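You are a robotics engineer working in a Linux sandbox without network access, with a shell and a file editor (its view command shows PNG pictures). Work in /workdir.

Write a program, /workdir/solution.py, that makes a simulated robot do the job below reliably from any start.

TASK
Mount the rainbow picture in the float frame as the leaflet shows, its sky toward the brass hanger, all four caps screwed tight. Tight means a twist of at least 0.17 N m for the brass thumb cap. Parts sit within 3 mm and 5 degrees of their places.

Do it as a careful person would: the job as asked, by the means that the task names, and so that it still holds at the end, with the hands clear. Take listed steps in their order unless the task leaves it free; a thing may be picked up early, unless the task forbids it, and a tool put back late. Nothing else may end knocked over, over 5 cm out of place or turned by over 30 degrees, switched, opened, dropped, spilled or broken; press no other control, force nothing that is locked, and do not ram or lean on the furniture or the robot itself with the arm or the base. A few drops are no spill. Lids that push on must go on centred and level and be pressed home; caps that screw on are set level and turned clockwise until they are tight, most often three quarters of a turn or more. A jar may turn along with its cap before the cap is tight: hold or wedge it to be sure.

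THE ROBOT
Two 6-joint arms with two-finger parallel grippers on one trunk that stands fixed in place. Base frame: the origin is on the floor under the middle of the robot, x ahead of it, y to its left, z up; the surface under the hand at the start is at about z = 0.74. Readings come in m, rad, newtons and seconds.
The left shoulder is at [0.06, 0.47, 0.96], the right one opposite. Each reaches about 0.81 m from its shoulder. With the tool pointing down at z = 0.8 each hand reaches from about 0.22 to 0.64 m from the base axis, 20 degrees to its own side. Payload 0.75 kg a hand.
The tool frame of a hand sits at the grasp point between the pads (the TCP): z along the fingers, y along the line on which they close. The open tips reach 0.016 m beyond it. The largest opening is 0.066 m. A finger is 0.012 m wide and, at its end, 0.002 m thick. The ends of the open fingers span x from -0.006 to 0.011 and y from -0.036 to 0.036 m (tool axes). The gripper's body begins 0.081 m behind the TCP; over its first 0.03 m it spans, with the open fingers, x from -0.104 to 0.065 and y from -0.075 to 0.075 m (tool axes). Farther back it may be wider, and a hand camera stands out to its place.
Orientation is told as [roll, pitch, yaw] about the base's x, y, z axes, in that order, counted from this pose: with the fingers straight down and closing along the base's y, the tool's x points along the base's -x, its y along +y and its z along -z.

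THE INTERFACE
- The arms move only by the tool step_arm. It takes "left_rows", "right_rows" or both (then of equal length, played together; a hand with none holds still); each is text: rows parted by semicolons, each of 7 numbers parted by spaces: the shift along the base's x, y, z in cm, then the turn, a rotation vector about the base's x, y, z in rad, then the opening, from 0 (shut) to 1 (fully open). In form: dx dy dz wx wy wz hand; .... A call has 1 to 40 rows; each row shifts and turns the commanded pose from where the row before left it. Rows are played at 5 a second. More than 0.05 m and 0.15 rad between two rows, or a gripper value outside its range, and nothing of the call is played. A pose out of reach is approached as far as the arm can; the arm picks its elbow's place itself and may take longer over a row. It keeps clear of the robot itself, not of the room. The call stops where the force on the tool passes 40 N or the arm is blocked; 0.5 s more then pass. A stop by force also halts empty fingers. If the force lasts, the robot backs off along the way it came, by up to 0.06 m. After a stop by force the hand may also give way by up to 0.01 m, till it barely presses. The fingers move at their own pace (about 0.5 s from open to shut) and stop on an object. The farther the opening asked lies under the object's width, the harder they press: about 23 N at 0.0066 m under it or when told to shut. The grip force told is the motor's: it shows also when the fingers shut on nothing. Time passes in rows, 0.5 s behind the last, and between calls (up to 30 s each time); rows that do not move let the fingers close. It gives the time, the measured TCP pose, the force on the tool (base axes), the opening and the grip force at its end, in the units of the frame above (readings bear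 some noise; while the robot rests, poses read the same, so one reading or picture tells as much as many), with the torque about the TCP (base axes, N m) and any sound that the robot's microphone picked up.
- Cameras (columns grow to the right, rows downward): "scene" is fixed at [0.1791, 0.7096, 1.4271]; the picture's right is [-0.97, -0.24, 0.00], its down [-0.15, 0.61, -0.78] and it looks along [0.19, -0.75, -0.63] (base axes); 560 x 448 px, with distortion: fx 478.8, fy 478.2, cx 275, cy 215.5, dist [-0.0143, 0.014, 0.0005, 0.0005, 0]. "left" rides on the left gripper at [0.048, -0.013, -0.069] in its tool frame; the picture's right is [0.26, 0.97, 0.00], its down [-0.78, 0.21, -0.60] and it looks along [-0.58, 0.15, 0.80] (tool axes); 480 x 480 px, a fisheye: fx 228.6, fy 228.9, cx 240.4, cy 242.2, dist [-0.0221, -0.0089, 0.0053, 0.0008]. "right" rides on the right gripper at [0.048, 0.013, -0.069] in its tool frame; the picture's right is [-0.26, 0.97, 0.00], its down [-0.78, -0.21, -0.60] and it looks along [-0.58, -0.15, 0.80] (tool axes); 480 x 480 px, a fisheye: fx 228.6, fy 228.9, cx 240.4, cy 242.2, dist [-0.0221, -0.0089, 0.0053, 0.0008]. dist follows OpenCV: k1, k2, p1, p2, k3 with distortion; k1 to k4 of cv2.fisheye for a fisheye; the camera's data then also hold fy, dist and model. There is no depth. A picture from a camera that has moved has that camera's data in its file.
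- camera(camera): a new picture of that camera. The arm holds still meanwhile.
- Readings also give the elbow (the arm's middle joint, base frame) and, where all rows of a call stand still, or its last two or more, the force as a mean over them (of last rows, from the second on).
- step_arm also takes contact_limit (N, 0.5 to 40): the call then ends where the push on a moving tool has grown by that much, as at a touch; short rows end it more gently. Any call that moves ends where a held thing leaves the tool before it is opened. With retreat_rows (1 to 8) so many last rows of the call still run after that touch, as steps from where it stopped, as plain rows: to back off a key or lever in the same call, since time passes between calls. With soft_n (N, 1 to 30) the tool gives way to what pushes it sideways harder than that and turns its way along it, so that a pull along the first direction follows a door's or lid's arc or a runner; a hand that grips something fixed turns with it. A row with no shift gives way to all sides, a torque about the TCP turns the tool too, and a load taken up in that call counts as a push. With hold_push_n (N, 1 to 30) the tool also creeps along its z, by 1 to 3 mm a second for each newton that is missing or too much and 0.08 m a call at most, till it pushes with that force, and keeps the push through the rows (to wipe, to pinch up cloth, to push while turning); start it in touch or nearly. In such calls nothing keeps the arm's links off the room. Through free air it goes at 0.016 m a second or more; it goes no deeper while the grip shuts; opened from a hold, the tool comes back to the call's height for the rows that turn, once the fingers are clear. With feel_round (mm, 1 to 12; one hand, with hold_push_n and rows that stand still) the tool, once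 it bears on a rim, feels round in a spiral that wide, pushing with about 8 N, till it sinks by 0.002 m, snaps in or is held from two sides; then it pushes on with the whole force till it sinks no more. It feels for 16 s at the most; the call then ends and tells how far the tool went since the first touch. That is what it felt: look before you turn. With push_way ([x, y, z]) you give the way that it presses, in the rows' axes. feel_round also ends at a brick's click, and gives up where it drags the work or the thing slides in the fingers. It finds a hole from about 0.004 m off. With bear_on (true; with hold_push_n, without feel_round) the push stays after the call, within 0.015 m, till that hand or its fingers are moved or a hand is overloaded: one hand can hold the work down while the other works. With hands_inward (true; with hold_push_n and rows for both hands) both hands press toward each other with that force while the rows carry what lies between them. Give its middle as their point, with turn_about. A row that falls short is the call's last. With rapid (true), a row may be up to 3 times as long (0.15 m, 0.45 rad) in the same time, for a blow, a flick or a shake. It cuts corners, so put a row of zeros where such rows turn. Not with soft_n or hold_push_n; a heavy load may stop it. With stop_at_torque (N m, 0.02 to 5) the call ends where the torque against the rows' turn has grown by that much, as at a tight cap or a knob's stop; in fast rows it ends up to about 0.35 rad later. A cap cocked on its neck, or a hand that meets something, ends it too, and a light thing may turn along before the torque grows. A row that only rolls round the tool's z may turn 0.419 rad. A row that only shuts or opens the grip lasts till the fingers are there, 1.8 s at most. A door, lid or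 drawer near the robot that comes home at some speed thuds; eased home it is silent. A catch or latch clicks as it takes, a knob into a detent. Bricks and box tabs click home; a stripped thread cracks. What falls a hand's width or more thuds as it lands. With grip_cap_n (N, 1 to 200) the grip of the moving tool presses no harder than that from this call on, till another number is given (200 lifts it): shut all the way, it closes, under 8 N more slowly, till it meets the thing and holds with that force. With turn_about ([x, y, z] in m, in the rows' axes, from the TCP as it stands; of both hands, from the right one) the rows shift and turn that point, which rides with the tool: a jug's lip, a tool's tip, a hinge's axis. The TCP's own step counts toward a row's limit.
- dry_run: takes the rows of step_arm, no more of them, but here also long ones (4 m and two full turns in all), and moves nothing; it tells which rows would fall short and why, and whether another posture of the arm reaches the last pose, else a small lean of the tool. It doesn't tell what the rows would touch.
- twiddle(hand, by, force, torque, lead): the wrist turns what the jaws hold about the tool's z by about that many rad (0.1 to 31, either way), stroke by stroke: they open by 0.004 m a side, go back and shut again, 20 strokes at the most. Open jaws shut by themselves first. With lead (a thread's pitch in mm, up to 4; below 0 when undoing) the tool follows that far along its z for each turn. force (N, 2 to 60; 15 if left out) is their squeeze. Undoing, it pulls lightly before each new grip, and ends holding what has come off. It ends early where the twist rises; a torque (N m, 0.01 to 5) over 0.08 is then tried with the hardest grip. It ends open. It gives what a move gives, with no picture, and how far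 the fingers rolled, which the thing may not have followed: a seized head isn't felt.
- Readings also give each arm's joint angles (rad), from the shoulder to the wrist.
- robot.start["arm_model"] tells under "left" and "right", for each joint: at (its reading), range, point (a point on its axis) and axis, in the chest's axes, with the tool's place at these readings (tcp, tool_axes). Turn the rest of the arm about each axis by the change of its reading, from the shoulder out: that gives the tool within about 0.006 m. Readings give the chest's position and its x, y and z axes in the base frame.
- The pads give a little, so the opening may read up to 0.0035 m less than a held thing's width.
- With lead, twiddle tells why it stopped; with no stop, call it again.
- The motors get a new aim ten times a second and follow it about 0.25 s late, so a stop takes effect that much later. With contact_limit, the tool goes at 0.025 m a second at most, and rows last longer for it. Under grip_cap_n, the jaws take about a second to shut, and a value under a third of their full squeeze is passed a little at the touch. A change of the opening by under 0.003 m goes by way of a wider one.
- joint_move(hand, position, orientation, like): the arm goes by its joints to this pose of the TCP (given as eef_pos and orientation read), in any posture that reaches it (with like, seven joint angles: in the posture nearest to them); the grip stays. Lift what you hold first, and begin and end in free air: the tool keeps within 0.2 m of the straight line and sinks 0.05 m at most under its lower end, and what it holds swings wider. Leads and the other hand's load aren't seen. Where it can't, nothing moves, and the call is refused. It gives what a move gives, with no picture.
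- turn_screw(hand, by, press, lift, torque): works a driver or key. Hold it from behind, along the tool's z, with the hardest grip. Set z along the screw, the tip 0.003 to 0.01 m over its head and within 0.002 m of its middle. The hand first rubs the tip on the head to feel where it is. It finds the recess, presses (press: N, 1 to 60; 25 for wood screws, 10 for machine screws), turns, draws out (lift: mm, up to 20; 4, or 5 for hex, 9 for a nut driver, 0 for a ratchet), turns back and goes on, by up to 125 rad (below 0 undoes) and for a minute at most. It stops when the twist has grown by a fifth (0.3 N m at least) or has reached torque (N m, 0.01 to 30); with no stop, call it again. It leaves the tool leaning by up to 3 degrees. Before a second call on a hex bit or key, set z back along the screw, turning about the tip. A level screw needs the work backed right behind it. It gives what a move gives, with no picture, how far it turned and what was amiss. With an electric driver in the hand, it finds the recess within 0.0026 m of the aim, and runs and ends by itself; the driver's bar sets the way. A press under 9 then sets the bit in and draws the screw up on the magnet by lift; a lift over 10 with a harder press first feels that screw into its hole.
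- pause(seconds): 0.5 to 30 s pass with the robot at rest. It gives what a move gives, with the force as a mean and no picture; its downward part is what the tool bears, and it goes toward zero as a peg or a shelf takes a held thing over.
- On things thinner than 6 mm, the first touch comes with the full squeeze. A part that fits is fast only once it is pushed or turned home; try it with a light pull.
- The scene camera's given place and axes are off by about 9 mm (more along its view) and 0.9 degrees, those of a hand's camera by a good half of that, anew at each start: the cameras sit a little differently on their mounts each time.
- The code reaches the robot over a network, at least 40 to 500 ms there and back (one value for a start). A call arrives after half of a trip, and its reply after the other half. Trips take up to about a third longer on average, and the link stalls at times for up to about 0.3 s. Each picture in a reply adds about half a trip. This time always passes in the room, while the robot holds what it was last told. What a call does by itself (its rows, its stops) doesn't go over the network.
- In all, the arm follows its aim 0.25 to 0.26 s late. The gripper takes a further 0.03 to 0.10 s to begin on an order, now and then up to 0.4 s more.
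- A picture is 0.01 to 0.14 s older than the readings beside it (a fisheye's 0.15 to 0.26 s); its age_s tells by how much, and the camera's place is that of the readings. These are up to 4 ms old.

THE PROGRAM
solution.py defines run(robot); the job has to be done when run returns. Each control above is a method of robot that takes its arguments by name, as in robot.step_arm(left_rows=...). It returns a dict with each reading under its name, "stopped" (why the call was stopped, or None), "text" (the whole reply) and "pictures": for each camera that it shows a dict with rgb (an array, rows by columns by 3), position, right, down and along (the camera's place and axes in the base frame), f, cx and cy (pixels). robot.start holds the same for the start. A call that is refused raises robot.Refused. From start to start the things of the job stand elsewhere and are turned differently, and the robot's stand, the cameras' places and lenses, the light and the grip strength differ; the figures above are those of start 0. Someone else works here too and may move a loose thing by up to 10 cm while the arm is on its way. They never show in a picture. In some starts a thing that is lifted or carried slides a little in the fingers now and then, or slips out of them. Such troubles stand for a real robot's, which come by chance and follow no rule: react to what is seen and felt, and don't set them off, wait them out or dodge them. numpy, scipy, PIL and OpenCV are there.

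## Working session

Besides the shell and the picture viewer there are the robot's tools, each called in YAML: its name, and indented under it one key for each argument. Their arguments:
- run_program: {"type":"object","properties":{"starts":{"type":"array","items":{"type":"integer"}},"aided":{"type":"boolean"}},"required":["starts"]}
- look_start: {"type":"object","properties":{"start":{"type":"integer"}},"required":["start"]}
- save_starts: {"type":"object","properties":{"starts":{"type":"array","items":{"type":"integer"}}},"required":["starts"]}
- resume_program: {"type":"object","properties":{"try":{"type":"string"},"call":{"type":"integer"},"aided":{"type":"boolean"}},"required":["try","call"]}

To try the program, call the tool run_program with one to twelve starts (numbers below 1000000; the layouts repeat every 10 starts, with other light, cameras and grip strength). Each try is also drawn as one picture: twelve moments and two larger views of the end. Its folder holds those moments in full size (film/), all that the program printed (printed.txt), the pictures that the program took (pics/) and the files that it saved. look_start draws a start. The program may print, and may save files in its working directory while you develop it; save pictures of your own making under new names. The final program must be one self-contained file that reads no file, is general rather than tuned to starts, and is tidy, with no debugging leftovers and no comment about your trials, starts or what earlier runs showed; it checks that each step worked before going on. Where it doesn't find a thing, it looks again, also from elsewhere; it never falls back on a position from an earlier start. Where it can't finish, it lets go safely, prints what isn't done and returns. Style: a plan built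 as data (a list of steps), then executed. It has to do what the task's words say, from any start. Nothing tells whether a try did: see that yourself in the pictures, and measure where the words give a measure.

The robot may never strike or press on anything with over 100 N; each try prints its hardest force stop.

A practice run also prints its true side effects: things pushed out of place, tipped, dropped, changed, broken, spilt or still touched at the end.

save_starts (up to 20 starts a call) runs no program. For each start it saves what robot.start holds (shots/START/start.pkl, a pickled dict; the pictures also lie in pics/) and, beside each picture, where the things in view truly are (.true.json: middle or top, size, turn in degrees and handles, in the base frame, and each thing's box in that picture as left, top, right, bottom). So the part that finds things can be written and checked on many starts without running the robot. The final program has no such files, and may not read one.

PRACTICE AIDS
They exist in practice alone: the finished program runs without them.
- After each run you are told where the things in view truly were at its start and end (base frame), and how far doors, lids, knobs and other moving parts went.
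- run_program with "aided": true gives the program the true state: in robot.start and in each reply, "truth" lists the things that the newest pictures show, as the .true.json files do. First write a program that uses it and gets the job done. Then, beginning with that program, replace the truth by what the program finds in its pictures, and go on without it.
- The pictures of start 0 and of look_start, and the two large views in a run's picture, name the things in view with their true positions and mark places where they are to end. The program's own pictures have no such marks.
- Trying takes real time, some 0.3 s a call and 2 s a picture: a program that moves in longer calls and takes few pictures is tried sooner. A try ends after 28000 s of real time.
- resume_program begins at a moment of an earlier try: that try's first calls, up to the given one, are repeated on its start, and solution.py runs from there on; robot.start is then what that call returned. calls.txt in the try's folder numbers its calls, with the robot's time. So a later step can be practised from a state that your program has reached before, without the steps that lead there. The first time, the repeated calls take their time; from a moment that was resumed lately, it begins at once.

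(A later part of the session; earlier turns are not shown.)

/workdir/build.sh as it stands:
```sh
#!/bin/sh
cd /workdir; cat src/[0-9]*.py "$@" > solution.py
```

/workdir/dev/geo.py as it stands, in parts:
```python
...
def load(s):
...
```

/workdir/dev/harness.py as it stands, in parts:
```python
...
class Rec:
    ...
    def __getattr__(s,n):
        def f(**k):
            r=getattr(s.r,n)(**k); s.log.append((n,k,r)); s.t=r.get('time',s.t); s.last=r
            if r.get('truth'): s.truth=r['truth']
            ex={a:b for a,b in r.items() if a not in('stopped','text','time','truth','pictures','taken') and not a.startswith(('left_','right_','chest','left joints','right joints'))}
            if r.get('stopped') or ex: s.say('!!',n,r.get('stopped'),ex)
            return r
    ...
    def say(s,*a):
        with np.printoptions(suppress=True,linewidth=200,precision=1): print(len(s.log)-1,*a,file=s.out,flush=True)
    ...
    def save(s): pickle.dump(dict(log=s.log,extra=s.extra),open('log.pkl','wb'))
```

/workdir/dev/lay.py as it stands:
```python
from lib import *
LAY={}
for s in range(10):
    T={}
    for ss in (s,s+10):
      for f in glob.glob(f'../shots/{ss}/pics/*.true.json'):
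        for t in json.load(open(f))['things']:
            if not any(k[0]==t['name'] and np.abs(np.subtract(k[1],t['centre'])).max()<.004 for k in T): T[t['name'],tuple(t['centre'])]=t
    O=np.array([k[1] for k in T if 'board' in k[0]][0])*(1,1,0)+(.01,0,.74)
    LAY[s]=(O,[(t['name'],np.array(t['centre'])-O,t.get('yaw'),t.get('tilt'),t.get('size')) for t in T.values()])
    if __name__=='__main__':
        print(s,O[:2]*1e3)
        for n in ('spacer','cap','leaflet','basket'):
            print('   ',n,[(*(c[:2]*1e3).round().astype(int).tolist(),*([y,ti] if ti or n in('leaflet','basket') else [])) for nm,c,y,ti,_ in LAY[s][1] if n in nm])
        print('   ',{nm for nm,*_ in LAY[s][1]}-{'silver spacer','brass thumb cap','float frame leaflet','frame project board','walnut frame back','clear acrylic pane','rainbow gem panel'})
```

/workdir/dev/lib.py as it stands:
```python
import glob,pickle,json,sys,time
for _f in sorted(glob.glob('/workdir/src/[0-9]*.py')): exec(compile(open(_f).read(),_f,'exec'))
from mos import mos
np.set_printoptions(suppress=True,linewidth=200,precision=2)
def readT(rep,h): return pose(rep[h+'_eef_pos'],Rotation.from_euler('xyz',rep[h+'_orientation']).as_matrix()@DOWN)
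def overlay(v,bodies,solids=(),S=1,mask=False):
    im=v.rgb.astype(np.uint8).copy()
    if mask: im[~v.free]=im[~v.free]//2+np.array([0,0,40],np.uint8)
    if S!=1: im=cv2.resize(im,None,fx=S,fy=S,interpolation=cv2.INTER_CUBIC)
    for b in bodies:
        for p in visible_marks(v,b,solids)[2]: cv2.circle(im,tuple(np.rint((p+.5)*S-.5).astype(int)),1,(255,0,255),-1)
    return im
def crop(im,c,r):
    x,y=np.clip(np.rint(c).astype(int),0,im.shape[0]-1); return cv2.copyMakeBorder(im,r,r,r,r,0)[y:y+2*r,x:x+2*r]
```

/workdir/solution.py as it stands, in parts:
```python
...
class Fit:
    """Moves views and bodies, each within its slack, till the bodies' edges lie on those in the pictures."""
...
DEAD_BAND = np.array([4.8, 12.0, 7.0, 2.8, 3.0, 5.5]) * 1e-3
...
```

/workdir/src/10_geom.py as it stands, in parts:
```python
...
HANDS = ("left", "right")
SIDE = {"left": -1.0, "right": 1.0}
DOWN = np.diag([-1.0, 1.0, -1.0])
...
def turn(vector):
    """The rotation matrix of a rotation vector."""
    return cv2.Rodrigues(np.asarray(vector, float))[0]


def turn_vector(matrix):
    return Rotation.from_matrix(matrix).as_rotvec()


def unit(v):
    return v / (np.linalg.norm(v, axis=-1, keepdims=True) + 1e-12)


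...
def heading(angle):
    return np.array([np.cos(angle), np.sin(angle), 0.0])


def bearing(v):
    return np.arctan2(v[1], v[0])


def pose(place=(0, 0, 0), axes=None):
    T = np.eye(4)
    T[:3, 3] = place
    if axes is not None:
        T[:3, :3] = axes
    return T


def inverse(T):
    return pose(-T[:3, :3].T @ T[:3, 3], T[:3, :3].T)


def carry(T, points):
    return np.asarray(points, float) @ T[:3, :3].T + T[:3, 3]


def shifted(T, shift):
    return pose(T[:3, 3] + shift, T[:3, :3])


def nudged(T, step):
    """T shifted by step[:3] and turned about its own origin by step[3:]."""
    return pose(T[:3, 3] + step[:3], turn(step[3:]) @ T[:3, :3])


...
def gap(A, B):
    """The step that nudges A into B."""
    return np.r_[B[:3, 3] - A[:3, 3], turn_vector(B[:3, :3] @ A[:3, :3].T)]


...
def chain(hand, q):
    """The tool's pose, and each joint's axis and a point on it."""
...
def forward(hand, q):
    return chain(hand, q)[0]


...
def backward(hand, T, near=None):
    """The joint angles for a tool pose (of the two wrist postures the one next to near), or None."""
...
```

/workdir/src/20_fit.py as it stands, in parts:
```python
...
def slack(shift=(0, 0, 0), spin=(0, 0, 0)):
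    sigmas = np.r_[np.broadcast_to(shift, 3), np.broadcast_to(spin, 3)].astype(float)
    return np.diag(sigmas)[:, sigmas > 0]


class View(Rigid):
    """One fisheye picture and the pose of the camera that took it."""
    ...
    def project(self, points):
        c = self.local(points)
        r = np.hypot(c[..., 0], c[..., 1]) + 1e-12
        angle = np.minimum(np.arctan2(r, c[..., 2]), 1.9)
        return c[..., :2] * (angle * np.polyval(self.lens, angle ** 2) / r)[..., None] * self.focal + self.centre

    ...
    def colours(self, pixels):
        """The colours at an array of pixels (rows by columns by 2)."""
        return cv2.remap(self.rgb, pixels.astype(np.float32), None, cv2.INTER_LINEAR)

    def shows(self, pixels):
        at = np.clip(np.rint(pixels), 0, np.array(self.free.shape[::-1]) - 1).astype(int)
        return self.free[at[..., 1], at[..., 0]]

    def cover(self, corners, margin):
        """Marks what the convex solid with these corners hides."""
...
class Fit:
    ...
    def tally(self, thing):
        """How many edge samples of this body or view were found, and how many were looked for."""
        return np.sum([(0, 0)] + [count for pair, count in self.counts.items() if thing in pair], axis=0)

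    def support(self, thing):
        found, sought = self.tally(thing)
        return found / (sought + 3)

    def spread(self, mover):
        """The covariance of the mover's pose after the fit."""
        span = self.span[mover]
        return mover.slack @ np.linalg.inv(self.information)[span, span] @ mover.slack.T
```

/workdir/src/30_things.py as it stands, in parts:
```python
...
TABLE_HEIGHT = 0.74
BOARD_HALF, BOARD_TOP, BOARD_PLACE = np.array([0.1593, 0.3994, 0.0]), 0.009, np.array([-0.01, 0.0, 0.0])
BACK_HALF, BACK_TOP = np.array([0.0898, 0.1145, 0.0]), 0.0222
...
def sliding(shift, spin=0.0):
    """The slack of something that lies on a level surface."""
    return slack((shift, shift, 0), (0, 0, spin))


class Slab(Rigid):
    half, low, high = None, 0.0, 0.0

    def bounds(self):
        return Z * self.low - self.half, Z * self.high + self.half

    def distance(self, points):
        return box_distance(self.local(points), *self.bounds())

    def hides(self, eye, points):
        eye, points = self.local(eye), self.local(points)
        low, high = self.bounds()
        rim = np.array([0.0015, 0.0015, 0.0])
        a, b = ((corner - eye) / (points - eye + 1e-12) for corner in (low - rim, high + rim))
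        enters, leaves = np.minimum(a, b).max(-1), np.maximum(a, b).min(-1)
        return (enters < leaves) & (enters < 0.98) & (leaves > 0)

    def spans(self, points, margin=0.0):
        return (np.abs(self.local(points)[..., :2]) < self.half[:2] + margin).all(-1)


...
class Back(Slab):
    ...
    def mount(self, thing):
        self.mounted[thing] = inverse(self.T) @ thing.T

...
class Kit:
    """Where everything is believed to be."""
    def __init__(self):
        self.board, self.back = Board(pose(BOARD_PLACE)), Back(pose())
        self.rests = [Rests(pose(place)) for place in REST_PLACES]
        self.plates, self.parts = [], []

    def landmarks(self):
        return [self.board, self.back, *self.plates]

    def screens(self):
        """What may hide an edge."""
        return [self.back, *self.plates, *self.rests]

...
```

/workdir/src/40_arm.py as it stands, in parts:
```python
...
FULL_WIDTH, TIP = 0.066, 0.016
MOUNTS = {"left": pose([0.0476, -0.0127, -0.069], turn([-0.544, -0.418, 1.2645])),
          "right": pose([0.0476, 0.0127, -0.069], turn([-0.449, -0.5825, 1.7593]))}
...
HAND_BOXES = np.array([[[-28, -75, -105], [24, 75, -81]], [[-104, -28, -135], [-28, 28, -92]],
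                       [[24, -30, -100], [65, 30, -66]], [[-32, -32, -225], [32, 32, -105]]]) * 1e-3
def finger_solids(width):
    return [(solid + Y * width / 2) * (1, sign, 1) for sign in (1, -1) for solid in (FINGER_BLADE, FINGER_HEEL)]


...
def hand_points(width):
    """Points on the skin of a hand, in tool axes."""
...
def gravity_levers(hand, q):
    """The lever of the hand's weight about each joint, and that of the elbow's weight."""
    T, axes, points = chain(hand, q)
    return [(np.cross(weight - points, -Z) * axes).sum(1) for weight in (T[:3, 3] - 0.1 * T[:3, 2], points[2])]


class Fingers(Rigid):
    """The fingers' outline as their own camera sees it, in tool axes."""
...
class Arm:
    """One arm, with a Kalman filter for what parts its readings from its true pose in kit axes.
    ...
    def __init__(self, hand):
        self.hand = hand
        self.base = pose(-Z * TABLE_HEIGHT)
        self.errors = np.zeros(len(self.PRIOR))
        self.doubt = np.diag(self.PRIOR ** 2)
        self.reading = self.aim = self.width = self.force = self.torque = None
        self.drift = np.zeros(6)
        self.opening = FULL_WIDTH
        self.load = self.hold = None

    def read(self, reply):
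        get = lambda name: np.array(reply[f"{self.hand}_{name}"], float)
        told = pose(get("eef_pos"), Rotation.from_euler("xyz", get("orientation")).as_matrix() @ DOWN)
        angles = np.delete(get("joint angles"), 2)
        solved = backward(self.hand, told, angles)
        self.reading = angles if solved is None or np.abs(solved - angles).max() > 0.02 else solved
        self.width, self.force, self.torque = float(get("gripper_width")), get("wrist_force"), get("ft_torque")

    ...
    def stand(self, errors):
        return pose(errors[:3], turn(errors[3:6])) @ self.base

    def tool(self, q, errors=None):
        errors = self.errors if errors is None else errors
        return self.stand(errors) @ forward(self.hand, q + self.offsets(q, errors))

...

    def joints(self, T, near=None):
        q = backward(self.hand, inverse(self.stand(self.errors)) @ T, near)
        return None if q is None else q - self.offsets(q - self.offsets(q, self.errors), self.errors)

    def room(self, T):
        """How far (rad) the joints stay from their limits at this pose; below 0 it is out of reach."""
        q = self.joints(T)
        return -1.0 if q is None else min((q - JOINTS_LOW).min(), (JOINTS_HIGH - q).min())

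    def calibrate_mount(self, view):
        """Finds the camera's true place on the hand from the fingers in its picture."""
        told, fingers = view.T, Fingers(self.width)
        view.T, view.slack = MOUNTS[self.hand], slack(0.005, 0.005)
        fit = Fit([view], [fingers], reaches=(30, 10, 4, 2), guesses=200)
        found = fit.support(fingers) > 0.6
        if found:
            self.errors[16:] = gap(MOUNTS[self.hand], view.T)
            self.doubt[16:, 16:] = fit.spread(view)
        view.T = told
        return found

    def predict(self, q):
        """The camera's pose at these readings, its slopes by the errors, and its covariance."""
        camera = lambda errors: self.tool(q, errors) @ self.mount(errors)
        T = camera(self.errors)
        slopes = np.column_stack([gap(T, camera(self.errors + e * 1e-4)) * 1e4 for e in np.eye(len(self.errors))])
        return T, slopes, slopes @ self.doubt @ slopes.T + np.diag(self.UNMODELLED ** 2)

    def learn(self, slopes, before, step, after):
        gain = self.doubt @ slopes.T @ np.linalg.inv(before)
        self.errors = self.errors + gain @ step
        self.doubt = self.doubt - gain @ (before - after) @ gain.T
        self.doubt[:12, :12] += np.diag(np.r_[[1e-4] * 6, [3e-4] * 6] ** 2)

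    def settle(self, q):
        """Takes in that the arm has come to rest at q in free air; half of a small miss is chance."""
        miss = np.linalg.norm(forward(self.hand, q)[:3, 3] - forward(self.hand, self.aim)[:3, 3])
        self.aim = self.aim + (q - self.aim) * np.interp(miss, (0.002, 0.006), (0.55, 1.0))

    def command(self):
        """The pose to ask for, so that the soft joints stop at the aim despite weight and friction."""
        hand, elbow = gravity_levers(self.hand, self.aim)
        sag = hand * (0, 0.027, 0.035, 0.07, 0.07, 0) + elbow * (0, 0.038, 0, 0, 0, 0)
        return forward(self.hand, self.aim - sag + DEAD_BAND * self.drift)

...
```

```bash
cd /workdir && cat > src/50_rig.py <<'E'


# ---------------------------------------------------------------- moving and looking

FAST, SLOW, CREEP = 0.036, 0.014, 0.005
ROW_TURN = 0.115
TRAVEL_HEIGHT = 0.095
PARKED = np.array([0.3, -0.15, 1.95, 0.0, 1.35, 0.0])
CLEAR_SIGHT = unit(np.array([-0.2, 0.0, 1.0]))


class Trouble(Exception):
    """A step did not work out."""


def aim_axes(yaw, lean=0.0):
    """Tool axes: jaws level and across yaw; with lean above 0 the tips point along yaw, camera below."""
    return turn(Z * yaw) @ turn(-Y * lean) @ DOWN


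def eased(length):
    """Shares of a way, one a row, for a way that takes this many rows at full pace."""
    full = int(np.ceil(length - 0.2))
    paces = np.array([1.0] if length < 0.5 else [0.6] + [1.0] * (full - 1) + [0.45, 0.15])
    return np.cumsum(paces) / paces.sum()


def paced(arm, path, pace):
    """A joint path from the arm's aim on, cut anew into rows of at most this pace."""
    path = np.vstack([arm.aim, *path])
    poses = [forward(arm.hand, q) for q in path]
    steps = np.array([gap(a, b) for a, b in zip(poses, poses[1:])])
    lengths = np.max([np.linalg.norm(steps[:, :3], axis=1) / pace, np.abs(np.diff(path, axis=0)).max(1) / 0.16,
                      np.linalg.norm(steps[:, 3:], axis=1) / min(ROW_TURN, pace * 8)], axis=0)
    ends = np.r_[0, np.cumsum(lengths + 1e-9)]
    return np.column_stack([np.interp(eased(ends[-1]) * ends[-1], ends, joint) for joint in path.T])


def straight(arm, goals, start=None):
    """The joint path that leads straight through these tool poses."""
    path = [arm.aim if start is None else start]
    for here, goal in zip([arm.tool(path[0]), *goals], goals):
        step = gap(here, goal)
        count = 1 + int(max(np.linalg.norm(step[:3]) / 0.012, np.linalg.norm(step[3:]) / 0.08))
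        for share in np.arange(1, count + 1) / count:
            path.append(arm.joints(nudged(here, step * share), path[-1]))
            if path[-1] is None:
                raise Trouble("a pose is out of reach")
    return path[1:]


class Rig:
    """The robot, and what it knows of the kit."""

    def __init__(self, robot):
        self.robot, self.kit = robot, Kit()
        self.arms = [Arm(hand) for hand in HANDS]
        self.note(robot.start)
        for arm in self.arms:
            arm.aim = arm.reading

    def other(self, arm):
        return self.arms[arm is self.arms[0]]

    def note(self, reply):
        for arm in self.arms:
            arm.read(reply)
        return reply

    def play(self, paths, openings=None, **options):
        """Plays joint paths together. Returns False where the robot stopped on the way."""
        count = max(map(len, paths.values()))
        paths = {arm: np.pad(path, ((0, count - len(path)), (0, 0)), "edge") for arm, path in paths.items()}
        openings = {arm: np.broadcast_to(arm.opening if openings is None else openings, count) for arm in paths}
        for part in np.array_split(np.arange(count), -(-count // 40)):
            rows = {f"{arm.hand}_rows": arm.rows(path[part], openings[arm][part]) for arm, path in paths.items()}
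            reply = self.note(self.robot.step_arm(**rows, **options))
            if reply["stopped"] or "out of reach" in reply["text"]:
                for arm in paths:
                    arm.aim, arm.drift = arm.reading, np.zeros(6)
                return False
        return True

    def move(self, arm, *goals, pace=SLOW, opening=None, **options):
        return self.play({arm: paced(arm, straight(arm, goals), pace)}, opening, **options)

    def grip(self, arm, opening):
        return self.play({arm: [arm.aim]}, opening)

    def travel(self, arm, goal, opening=None):
        """Goes to a pose in free air: up, over everything on the board by the joints, and down."""
        def aloft(T):
            lowest = carry(T, hand_points(FULL_WIDTH))[:, 2].min()
            return shifted(T, Z * max(0.0, TRAVEL_HEIGHT - lowest))

        path = straight(arm, [aloft(arm.T)])
        end = arm.joints(aloft(goal))
        if end is None:
            raise Trouble("a pose is out of reach")
        over = [aloft(arm.tool(q)) for q in np.linspace(path[-1], end, 25)[1:]]
        path = paced(arm, path + straight(arm, [*over, goal], path[-1]), FAST)
        risen = np.maximum.accumulate([arm.tool(q)[2, 3] > TRAVEL_HEIGHT - 0.01 for q in path])
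        if not self.play({arm: path}, None if opening is None else np.where(risen, opening, arm.opening)):
            raise Trouble(f"the {arm.hand} arm was held up on its way")
        arm.settle(arm.reading)

    def park(self, arm):
        if np.abs(arm.aim - PARKED).max() > 0.1:
            self.travel(arm, arm.tool(PARKED))

    def clear_way(self, arm):
        self.park(self.other(arm))

    def vantage(self, arm, point, distance, twist=0.0, lean=0.0):
        """A pose for a picture of the point, leaning away from the shoulder as far as the reach needs."""
        radial = bearing(point - arm.root)
        for tilt in np.arange(lean, 1.2, 0.08):
            axes = turn(np.cross(heading(radial), Z) * tilt) @ aim_axes(radial + twist)
            T = pose(point - axes @ (arm.mount()[:3, 3] + CLEAR_SIGHT * distance), axes)
            T = shifted(T, Z * max(0.0, TRAVEL_HEIGHT - T[2, 3]))
            if arm.room(T) > 0.05:
                return T
        raise Trouble("a place cannot be looked at")

    def frame_view(self, arm, picture):
        """Gives a new picture its expected pose and masks the robot in it."""
        view = View(picture)
        q = backward(arm.hand, view.T @ inverse(MOUNTS[arm.hand]), arm.reading)
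        view.joints = arm.reading if q is None else q
        if not arm.mount_known:
            arm.calibrate_mount(view)
        view.T = arm.mount()
        for solid in finger_solids(arm.width):
            view.cover(solid, 3)
        view.free[int(view.project([-0.02, 0.0, -0.06])[1]):] = False
        view.T = arm.tool(view.joints) @ view.T
        for solid in self.other(arm).solids():
            view.cover(solid, 3)
        return view

    def locate(self, arm, view, screens=()):
        """Places the view by the kit's edges; what lies loose on the board may have slid a little."""
        expected, slopes, doubt = arm.predict(view.joints)
        view.T, view.slack = expected, np.linalg.cholesky(doubt)
        loose = {thing: thing.T for thing in self.kit.landmarks()[1:]}
        for thing in loose:
            thing.slack = sliding(thing.play, 5 * thing.play)
        rough = np.sqrt(doubt.diagonal()[3:].max()) > 0.008
        shaken = max(thing.play for thing in loose) > 0.002
        search = ((40, 12, 5, 3), 300) if rough else ((24, 10, 5, 3), 100) if shaken else ((12, 5, 3), 30)
        view.fit = fit = Fit([view], self.kit.landmarks(), [*self.kit.screens(), *screens], *search)
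        view.placed = fit.support(view) > 0.25
        if view.placed:
            arm.learn(slopes, doubt, gap(expected, view.T), fit.spread(view))
        else:
            view.T = expected
        for thing, T in loose.items():
            if view.placed and fit.support(thing) > 0.4:
                thing.play = np.hypot(Slab.play, np.sqrt(fit.spread(thing)[:3, :3].max()))
            else:
                thing.T = T
        for mover in (view, *loose):
            mover.slack = slack()
        view.tool = view.T @ inverse(arm.mount())
        return view

    def peek(self, arm, screens=()):
        """A new, placed picture from this hand."""
        picture = self.robot.camera(camera=arm.hand)["pictures"][arm.hand]
        return self.locate(arm, self.frame_view(arm, picture), screens)

    def look(self, arm, screens=()):
        """The same for a hand in free air, which learns from it where it has come to rest."""
        view = self.peek(arm, screens)
        seen = arm.joints(view.tool, arm.reading)
        arm.settle(arm.reading if seen is None else seen)
        return view

    def look_at(self, arm, point, distance, twist=0.0, lean=0.0):
        self.travel(arm, self.vantage(arm, np.asarray(point, float), distance, twist, lean), FULL_WIDTH)
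        return self.look(arm)
E
python3 - <<'E'
def sub(f,a,b,n=1):
    s=open(f).read(); assert a in s,(f,a); open(f,'w').write(s.replace(a,b,n))
f='/workdir/src/40_arm.py'
sub(f,'''        told, fingers = view.T, Fingers(self.width)
''','''        fingers = Fingers(self.width)
''')
sub(f,'''        found = fit.support(fingers) > 0.6
        if found:
''','''        self.mount_known = fit.support(fingers) > 0.6
        if self.mount_known:
''')
sub(f,'''        view.T = told
        return found
''','')
sub(f,'''        self.load = self.hold = None
''','''        self.mount_known = False
        self.load = self.hold = None
''')
sub(f,'''    def joints(self, T, near=None):''','''    def solids(self):
        """The corners of convex solids round the hand and the forearm, in kit axes."""
        boxes = [np.array(list(itertools.product(*box.T))) for box in HAND_BOXES]
        cube = np.array(list(itertools.product((-0.03, 0.03), repeat=3)))
        elbow, wrist = carry(self.stand(self.errors), chain(self.hand, self.reading)[2][2:4])
        return [carry(self.actual, solid) for solid in finger_solids(self.width) + boxes] + [np.vstack([elbow + cube, wrist + cube])]

    def joints(self, T, near=None):''')
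sub('/workdir/src/30_things.py','''    half, low, high = None, 0.0, 0.0
''','''    """Something flat. play is how far it may have slid since it was last seen."""
    half, low, high, play = None, 0.0, 0.0, 0.0006
''')
E
cat > src/60_find.py <<'E'


# ---------------------------------------------------------------- finding things

# What each hand looks at on its own side: x, y, the camera's distance, its twist and its lean.
SURVEY = ((-0.1, 0.16, 0.26, -0.7, -0.1), (0.12, 0.14, 0.21, 0.3, 0.15), (0.12, 0.35, 0.2, 1.2, 0.0),
          (-0.08, 0.38, 0.19, -0.9, -0.2), (-0.12, 0.27, 0.21, 0.4, 0.0))
# Where a hand goes when it does not see the frame: its first joint, and its roll.
LOOKOUTS = ((0.7, 0.6), (0.3, 0.0), (1.0, 1.2), (0.6, -0.6))


def frame_guesses(view):
    """Kit poses, in the view's axes, at which a dark rectangle lies on something light."""
    across = np.linspace(-0.7, 0.7, 4)
    inside = np.array([(x, y, 0) for x in across for y in across]) * BACK_HALF
    around = [normal * (BACK_HALF + 0.032) + along * BACK_HALF * share
              for normal, along in ((X, Y), (-X, Y), (Y, X), (-Y, X)) for share in across]
    places = np.array(list(itertools.product(np.arange(0.25, 0.7, 0.012), np.arange(-0.35, 0.35, 0.012), [0.0])))
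    guesses = []
    for yaw in np.linspace(-0.6, 0.6, 11):
        pixels = view.project(places[:, None] + np.vstack([inside, around]) @ turn(Z * yaw).T + Z * BACK_TOP)
        light = np.ma.masked_array(np.log(view.colours(pixels)[..., 1] + 12), ~view.shows(pixels))
        inner, sides = light[:, :16], light[:, 16:].reshape(-1, 4, 4).mean(2)
        contrast = (sides - inner.mean(1)[:, None]).filled(0.25).clip(max=1.0)
        scores = (contrast.mean(1) + contrast.min(1) - inner.std(1)).filled(-9) - 0.3 * abs(yaw)
        guesses += [(scores[k], places[k], yaw) for k in np.argsort(-scores)[:40]]
    distinct = []
    for _, place, yaw in sorted(guesses, key=lambda guess: -guess[0]):
        if len(distinct) < 4 and all(np.linalg.norm(place - T[:3, 3]) > 0.04 for T in distinct):
            distinct.append(pose(place, turn(Z * yaw)))
    return distinct


def spot_frame(rig, arm, picture):
    """How well the board and the frame show in this picture, and the kit's pose in base axes."""
    view, kit = rig.frame_view(arm, picture), rig.kit
    camera, results = view.T, []
    for guess in frame_guesses(view):
        view.T, view.slack = inverse(guess) @ camera, slack(0.012, 0.05)
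        kit.back.T, kit.back.slack = pose(), sliding(0.004, 0.02)
        fit = Fit([view], [kit.board, kit.back], [kit.back], (36, 12, 5, 3), 200)
        seen = camera @ inverse(view.T)
        level = turn(Z * turn_vector(seen[:3, :3])[2])
        place = (camera[:3, 3] - level @ view.place) * (1, 1, 0)
        shown = min(fit.tally(thing)[0] / (fit.tally(thing)[1] + 30) for thing in (kit.board, kit.back))
        results.append((shown, pose(place + Z * TABLE_HEIGHT, level)))
    kit.back.T = pose()
    return max(results, key=lambda result: result[0])


def find_frame(rig):
    """Sets up the kit's axes from the first pictures, or from further ones."""
    results = [spot_frame(rig, arm, rig.robot.start["pictures"][arm.hand]) for arm in rig.arms]
    for (swing, roll), arm in itertools.product(LOOKOUTS, rig.arms):
        if max(shown for shown, _ in results) > 0.4:
            break
        rig.clear_way(arm)
        rig.travel(arm, arm.tool(np.array([swing, 0.1, 1.5, 0.0, 1.45, roll])))
        results.append(spot_frame(rig, arm, rig.robot.camera(camera=arm.hand)["pictures"][arm.hand]))
    shown, place = max(results, key=lambda result: result[0])
    if shown < 0.3:
        raise Trouble("the frame was not found")
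    rig.kit.back.play = 0.004
    for arm in rig.arms:
        arm.base = inverse(place)


def survey(rig, arms, variant=0):
    """Pictures of the whole work place; each variant looks from elsewhere."""
    views = []
    for arm in arms:
        rig.clear_way(arm)
        side = SIDE[arm.hand]
        for x, y, distance, twist, lean in SURVEY:
            point = np.array([x, -side * y, BOARD_TOP]) + heading(2.4 * variant) * 0.04 * (variant > 0)
            views.append(rig.look_at(arm, point, distance, side * twist * (-1) ** variant, lean))
    return [view for view in views if view.placed]
E
cat > dev/kf.py <<'E'
from lib import *
from lay import LAY
for s in range(20):
    class Fake: start=pickle.load(open(f'../shots/{s}/start.pkl','rb'))
    rig=Rig(Fake); t=time.time(); o=[]
    for arm in rig.arms:
        sh,T=spot_frame(rig,arm,Fake.start['pictures'][arm.hand]); o+=[arm.mount_known,round(sh,2),((T[:2,3]-LAY[s%10][0][:2])*1e3).round(),round(turn_vector(T[:3,:3])[2],3)]
    find_frame(rig)
    for arm in rig.arms:
        v=rig.locate(arm,rig.frame_view(arm,Fake.start['pictures'][arm.hand])); o+=['|',round(v.fit.support(v),2)]
    print(s,*o,rig.kit.back.place*1e3,round(time.time()-t,1))
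E
cd dev; python3 kf.py
```

```text
0 True 0.66 [ -5. -10.] -0.03 True 0.67 [0. 2.] 0.04 | 0.9 | 0.87 [-0.65  0.74  0.  ] 1.1
1 True 0.62 [ -5. -10.] -0.031 True 0.59 [ 4. -3.] 0.009 | 0.85 | 0.8 [ 0.27 -1.26  0.  ] 1.0
2 True 0.59 [30. 12.] 0.098 True 0.6 [-4.  4.] 0.013 | 0.83 | 0.81 [-0.15 -1.04  0.  ] 1.1
3 True 0.54 [-3. -2.] -0.046 True 0.64 [-0.  0.] 0.01 | 0.81 | 0.87 [ 0.18 -0.73  0.  ] 1.1
4 True 0.51 [2. 5.] 0.006 True 0.59 [  7. -14.] -0.011 | 0.78 | 0.82 [-0.2  -0.24  0.  ] 1.1
5 True 0.63 [ 9. 11.] 0.016 True 0.61 [-3. -1.] -0.035 | 0.87 | 0.79 [ 0.16 -1.86  0.  ] 1.1
6 True 0.64 [17.  5.] 0.061 True 0.62 [ 7. -1.] 0.002 | 0.89 | 0.85 [-1.19 -0.4   0.  ] 1.1
7 True 0.57 [-4.  0.] -0.02 True 0.66 [-2.  4.] 0.033 | 0.82 | 0.86 [-0.56 -0.35  0.  ] 1.1
8 True 0.66 [-18. -11.] -0.059 True 0.63 [6. 3.] 0.042 | 0.88 | 0.83 [-0.14 -0.67  0.  ] 1.1
9 True 0.49 [-2. -1.] -0.019 True 0.62 [  4. -11.] -0.076 | 0.77 | 0.83 [-0.67 -0.5   0.  ] 1.0
10 True 0.68 [ -7. -10.] -0.025 True 0.68 [-2.  4.] 0.042 | 0.88 | 0.87 [-0.65  0.47  0.  ] 1.1
11 True 0.56 [-9. -5.] -0.032 True 0.56 [4. 2.] 0.005 | 0.82 | 0.76 [-0.01 -1.57  0.  ] 1.0
12 True 0.65 [18. 29.] 0.088 True 0.67 [0. 2.] 0.01 | 0.85 | 0.88 [-0.9  -0.46  0.  ] 1.0
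13 True 0.63 [-5. -6.] -0.052 True 0.68 [-0.  1.] 0.006 | 0.88 | 0.9 [0.18 0.22 0.  ] 1.0
14 True 0.43 [2. 5.] 0.005 True 0.63 [  5. -11.] -0.02 | 0.73 | 0.88 [-0.27  0.56  0.  ] 1.0
15 True 0.6 [ 3. 14.] 0.005 True 0.64 [ 3. -1.] -0.034 | 0.84 | 0.84 [-0.14 -0.48  0.  ] 1.1
16 True 0.68 [22. 10.] 0.072 True 0.61 [ 3. -3.] -0.001 | 0.9 | 0.82 [-0.39  0.03  0.  ] 1.0
17 True 0.64 [-4. -0.] -0.018 True 0.62 [-3. 10.] 0.038 | 0.87 | 0.84 [-0.03 -1.79  0.  ] 1.0
18 True 0.65 [-12. -10.] -0.047 True 0.62 [4. 4.] 0.043 | 0.87 | 0.83 [-0.15 -1.23  0.  ] 1.1
19 True 0.69 [-5. -2.] -0.026 True 0.62 [  8. -17.] -0.069 | 0.9 | 0.82 [-0.57  0.14  0.  ] 1.1
```

```bash
cd /workdir && python3 - <<'E'
def sub(f,a,b,n=1):
    s=open(f).read(); assert a in s,(f,a); open(f,'w').write(s.replace(a,b,n))
f='/workdir/src/60_find.py'
sub(f,'''        seen = camera @ inverse(view.T)
        level = turn(Z * turn_vector(seen[:3, :3])[2])
''','''        yaw = gap(view.T, camera)[5]
        level = turn(Z * (yaw - np.clip(yaw, -WRIST_ERROR, WRIST_ERROR)))
''')
sub(f,'''(0.6, -0.6))
''','''(0.6, -0.6))
WRIST_ERROR = 0.1
''')
sub(f,'''        arm.base = inverse(place)
''','''        arm.base = inverse(place)
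    spot_plates(rig.kit, [rig.locate(arm, rig.frame_view(arm, rig.robot.start["pictures"][arm.hand])) for arm in rig.arms])


def fit_plate(kit, plate, views, guesses, doubt):
    """Sets the plate to the best fit near one of the guesses. Returns how well it shows there."""
    results = []
    for guess in guesses:
        plate.T, plate.slack = guess, doubt
        found, sought = Fit(views, [plate], kit.screens(), (28, 10, 5, 3), 100).tally(plate)
        results.append((found / (sought + 15), plate.T))
    shown, plate.T = max(results, key=lambda result: result[0])
    plate.slack = slack()
    return shown


def spot_plates(kit, views):
    """Looks on the rests for the plates that are not known yet."""
    for kind in (Panel, Pane):
        if kind not in kit.known:
            plate = kind(pose())
            if fit_plate(kit, plate, views, [rests.T for rests in kit.rests], sliding(0.01, 0.05)) > 0.45:
                plate.play = 0.002
                kit.known[kind] = plate
                kit.plates.append(plate)
''')
sub(f,'''side * twist * (-1) ** variant, lean))
''','''side * twist * (-1) ** variant, lean))
            spot_plates(rig.kit, views[-1:])
''')
sub('/workdir/src/30_things.py','self.plates, self.parts = [], []','self.known, self.plates, self.parts = {}, [], []')
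E
cat > dev/e3.py <<'E'
def main(R):
    rig=Rig(R); find_frame(rig); R.say('plates',[(p.name,p.place*1e3) for p in rig.kit.plates])
    look=rig.look
    def lk(arm,**k):
        A,T=arm.actual,arm.T; v=look(arm,**k); R.say(arm.hand,round(v.fit.support(v),2),gap(A,v.tool)*1e3,gap(T,A)*1e3); R.extra.append((len(R.log)-1,arm.hand,v.T,v.free)); return v
    rig.look=lk; seen={}
    for arm in rig.arms:
        survey(rig,[arm])
        for n,k,r in R.log:
            for t in r.get('truth') or []:
                if 'spacer' in t['name'] or 'cap' in t['name']: seen[tuple(np.round(t['centre'],2))]=np.array(t['centre'])-R.O
        for c in sorted(seen.values(),key=lambda c:c[0]):
            if c[1]*SIDE[arm.hand]<0:
                try: rig.look_at(arm,c,.15)
                except Trouble as e: R.say(e)
    R.say('plates',[(p.name,p.place*1e3) for p in rig.kit.plates],rig.kit.back.place*1e3)
def run(robot):
    R=Rec(robot)
    try: main(R)
    finally: R.save()
E
./build.sh dev/harness.py dev/e3.py
cat > dev/fake.py <<'E'
# kinematic stand-in to catch exceptions before a real run
from lib import *
class FakeBot:
    Refused=type('Refused',(Exception,),{})
    def __init__(s,n):
        s.start=pickle.load(open(f'../shots/{n}/start.pkl','rb')); s.r={k:v for k,v in s.start.items()}; s.q={h:np.delete(s.r[h+'_joint angles'],2) for h in HANDS}; s.C={}; s.r['time']=0
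        s.start['truth']=json.load(open(f'../shots/{n}/pics/000_right.true.json'))['things']
        for h in HANDS: a=Arm(h); a.aim=s.q[h]; s.C[h]=a.command()
    def step_arm(s,**k):
        s.r['text']=''; s.r['stopped']=None
        for h in HANDS:
            rows=k.get(h+'_rows','').split(';'); assert len(rows)<=40
            if not rows[0]: continue
            for row in rows:
                v=np.array(row.split(),float); assert np.linalg.norm(v[:3])<5 and np.linalg.norm(v[3:6])<.15 and 0<=v[6]<=1,v
                s.C[h]=nudged(s.C[h],np.r_[v[:3]/100,v[3:6]]); q=backward(h,s.C[h],s.q[h]); a,b=gravity_levers(h,q); q=q+a*(0,.027,.035,.07,.07,0)+b*(0,.038,0,0,0,0)
                if np.abs(q).max()>3.04 or not .1<q[4]<2.2: print('LIMIT',h,q)
                s.q[h]=np.clip(s.q[h],q-DEAD_BAND,q+DEAD_BAND)
            T=forward(h,s.q[h]); s.r.update({h+'_eef_pos':T[:3,3],h+'_orientation':Rotation.from_matrix(T[:3,:3]@DOWN).as_euler('xyz'),h+'_joint angles':np.insert(s.q[h],2,0),h+'_gripper_width':v[6]*.066}); n=len(rows)
        s.r['time']+=.8+.2*n; return dict(s.r)
    def camera(s,camera):
        p=dict(s.start['pictures'][camera]); T=forward(camera,s.q[camera])@MOUNTS[camera]; p.update(rgb=p['rgb']*0,position=T[:3,3],right=T[:3,0],down=T[:3,1],along=T[:3,2]); return {'pictures':{camera:p}}
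if __name__=='__main__':
    exec(open('../solution.py').read())
    for n in sys.argv[1:]: b=FakeBot(int(n)); run(b); print(n,b.r['time'])
E
cd dev; python3 fake.py 0 3 4 8 && tail -5 out.txt
```

```text
0 57.000000000000014
3 55.4
4 58.4
8 59.2
35 !! step_arm None {'arm_model': {'left': {'at': [0.54437, 0.15673, 0.0, 1.61705, 0.00122, 1.38928, 0.54158], 'range': [[-3.05433, 3.05433], [-1.81514, 1.22173], [0.0, 0.0], [0.03491, 3.10669], [-3.05433, 3.05433], [-1.8326, 2.19911], [-3.05433, 3.05433]], 'point': [[0.06, 0.47, -0.048], [0.06, 0.47, 0.0], [0.06, 0.47, 0.0], [0.1504, 0.4153, 0.287], [0.3179, 0.3138, 0.2467], [0.4017, 0.2631, 0.2266], [0.3997, 0.2642, 0.1219]], 'axis': [[0.0, 0.0, -1.0], [0.5179, 0.8554, 0.0], [0.0, 0.0, 0.0], [0.5179, 0.8554, 0.0], [-0.8379, 0.5073, 0.2015], [0.5177, 0.8556, -0.0012], [0.0189, -0.01, 0.9998]], 'slides': [False, False, False, False, False, False, False], 'tcp': [0.398, 0.2651, 0.0269], 'tool_axes': [[-0.9998, 0.0018, 0.0181], [0.0019, 0.9999, 0.01], [-0.0181, 0.01, -0.9998]]}, 'right': {'at': [1.06483, 0.35395, 0.0, 1.08367, 0.00122, 1.72508, 1.05802], 'range': [[-3.05433, 3.05433], [-1.81514, 1.22173], [0.0, 0.0], [0.03491, 3.10669], [-3.05433, 3.05433], [-1.8326, 2.19911], [-3.05433, 3.05433]], 'point': [[0.06, -0.47, -0.0481], [0.06, -0.47, 0.0], [0.06, -0.47, 0.0], [0.1375, -0.3302, 0.2608], [0.2336, -0.1568, 0.2873], [0.2816, -0.0701, 0.3006], [0.2804, -0.072, 0.1958]], 'axis': [[0.0, 0.0, 1.0], [-0.8747, 0.4847, 0.0], [0.0, 0.0, 0.0], [-0.8747, 0.4847, 0.0], [0.4804, 0.867, 0.1327], [-0.8748, 0.4845, 0.0013], [-0.0114, -0.0179, -0.9998]], 'slides': [False, False, False, False, False, False, False], 'tcp': [0.2794, -0.0737, 0.1009], 'tool_axes': [[-0.9999, -0.006, 0.0107], [-0.0062, 0.9998, -0.0179], [-0.0106, -0.0179, -0.9998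]]}}}
36 right 0.0 [-0. -0. -0.  0. -0.  0.] [ 0.   0.  -0.   0.   0.1  0.4]
37 !! step_arm None {'arm_model': {'left': {'at': [0.54437, 0.15673, 0.0, 1.61705, 0.00122, 1.38928, 0.54158], 'range': [[-3.05433, 3.05433], [-1.81514, 1.22173], [0.0, 0.0], [0.03491, 3.10669], [-3.05433, 3.05433], [-1.8326, 2.19911], [-3.05433, 3.05433]], 'point': [[0.06, 0.47, -0.048], [0.06, 0.47, 0.0], [0.06, 0.47, 0.0], [0.1504, 0.4153, 0.287], [0.3179, 0.3138, 0.2467], [0.4017, 0.2631, 0.2266], [0.3997, 0.2642, 0.1219]], 'axis': [[0.0, 0.0, -1.0], [0.5179, 0.8554, 0.0], [0.0, 0.0, 0.0], [0.5179, 0.8554, 0.0], [-0.8379, 0.5073, 0.2015], [0.5177, 0.8556, -0.0012], [0.0189, -0.01, 0.9998]], 'slides': [False, False, False, False, False, False, False], 'tcp': [0.398, 0.2651, 0.0269], 'tool_axes': [[-0.9998, 0.0018, 0.0181], [0.0019, 0.9999, 0.01], [-0.0181, 0.01, -0.9998]]}, 'right': {'at': [1.06483, 0.35395, 0.0, 1.08367, 0.00122, 1.72508, 1.05802], 'range': [[-3.05433, 3.05433], [-1.81514, 1.22173], [0.0, 0.0], [0.03491, 3.10669], [-3.05433, 3.05433], [-1.8326, 2.19911], [-3.05433, 3.05433]], 'point': [[0.06, -0.47, -0.0481], [0.06, -0.47, 0.0], [0.06, -0.47, 0.0], [0.1375, -0.3302, 0.2608], [0.2336, -0.1568, 0.2873], [0.2816, -0.0701, 0.3006], [0.2804, -0.072, 0.1958]], 'axis': [[0.0, 0.0, 1.0], [-0.8747, 0.4847, 0.0], [0.0, 0.0, 0.0], [-0.8747, 0.4847, 0.0], [0.4804, 0.867, 0.1327], [-0.8748, 0.4845, 0.0013], [-0.0114, -0.0179, -0.9998]], 'slides': [False, False, False, False, False, False, False], 'tcp': [0.2794, -0.0737, 0.1009], 'tool_axes': [[-0.9999, -0.006, 0.0107], [-0.0062, 0.9998, -0.0179], [-0.0106, -0.0179, -0.9998]]}}}
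38 right 0.0 [ 0.  0.  0. -0.  0.  0.] [ 0.  -0.  -0.   0.1 -0.  -0.3]
38 plates [('picture', array([-70. , 270.2,  33. ])), ('pane', array([ -70.6, -271.7,   33. ]))] [-0.2 -0.6  0. ]
```

```bash
cd /workdir && sed -i "s/'pictures','taken')/'pictures','taken','arm_model','stops so far')/" dev/harness.py && ./build.sh dev/harness.py dev/e3.py
```

```text
(no output)
```

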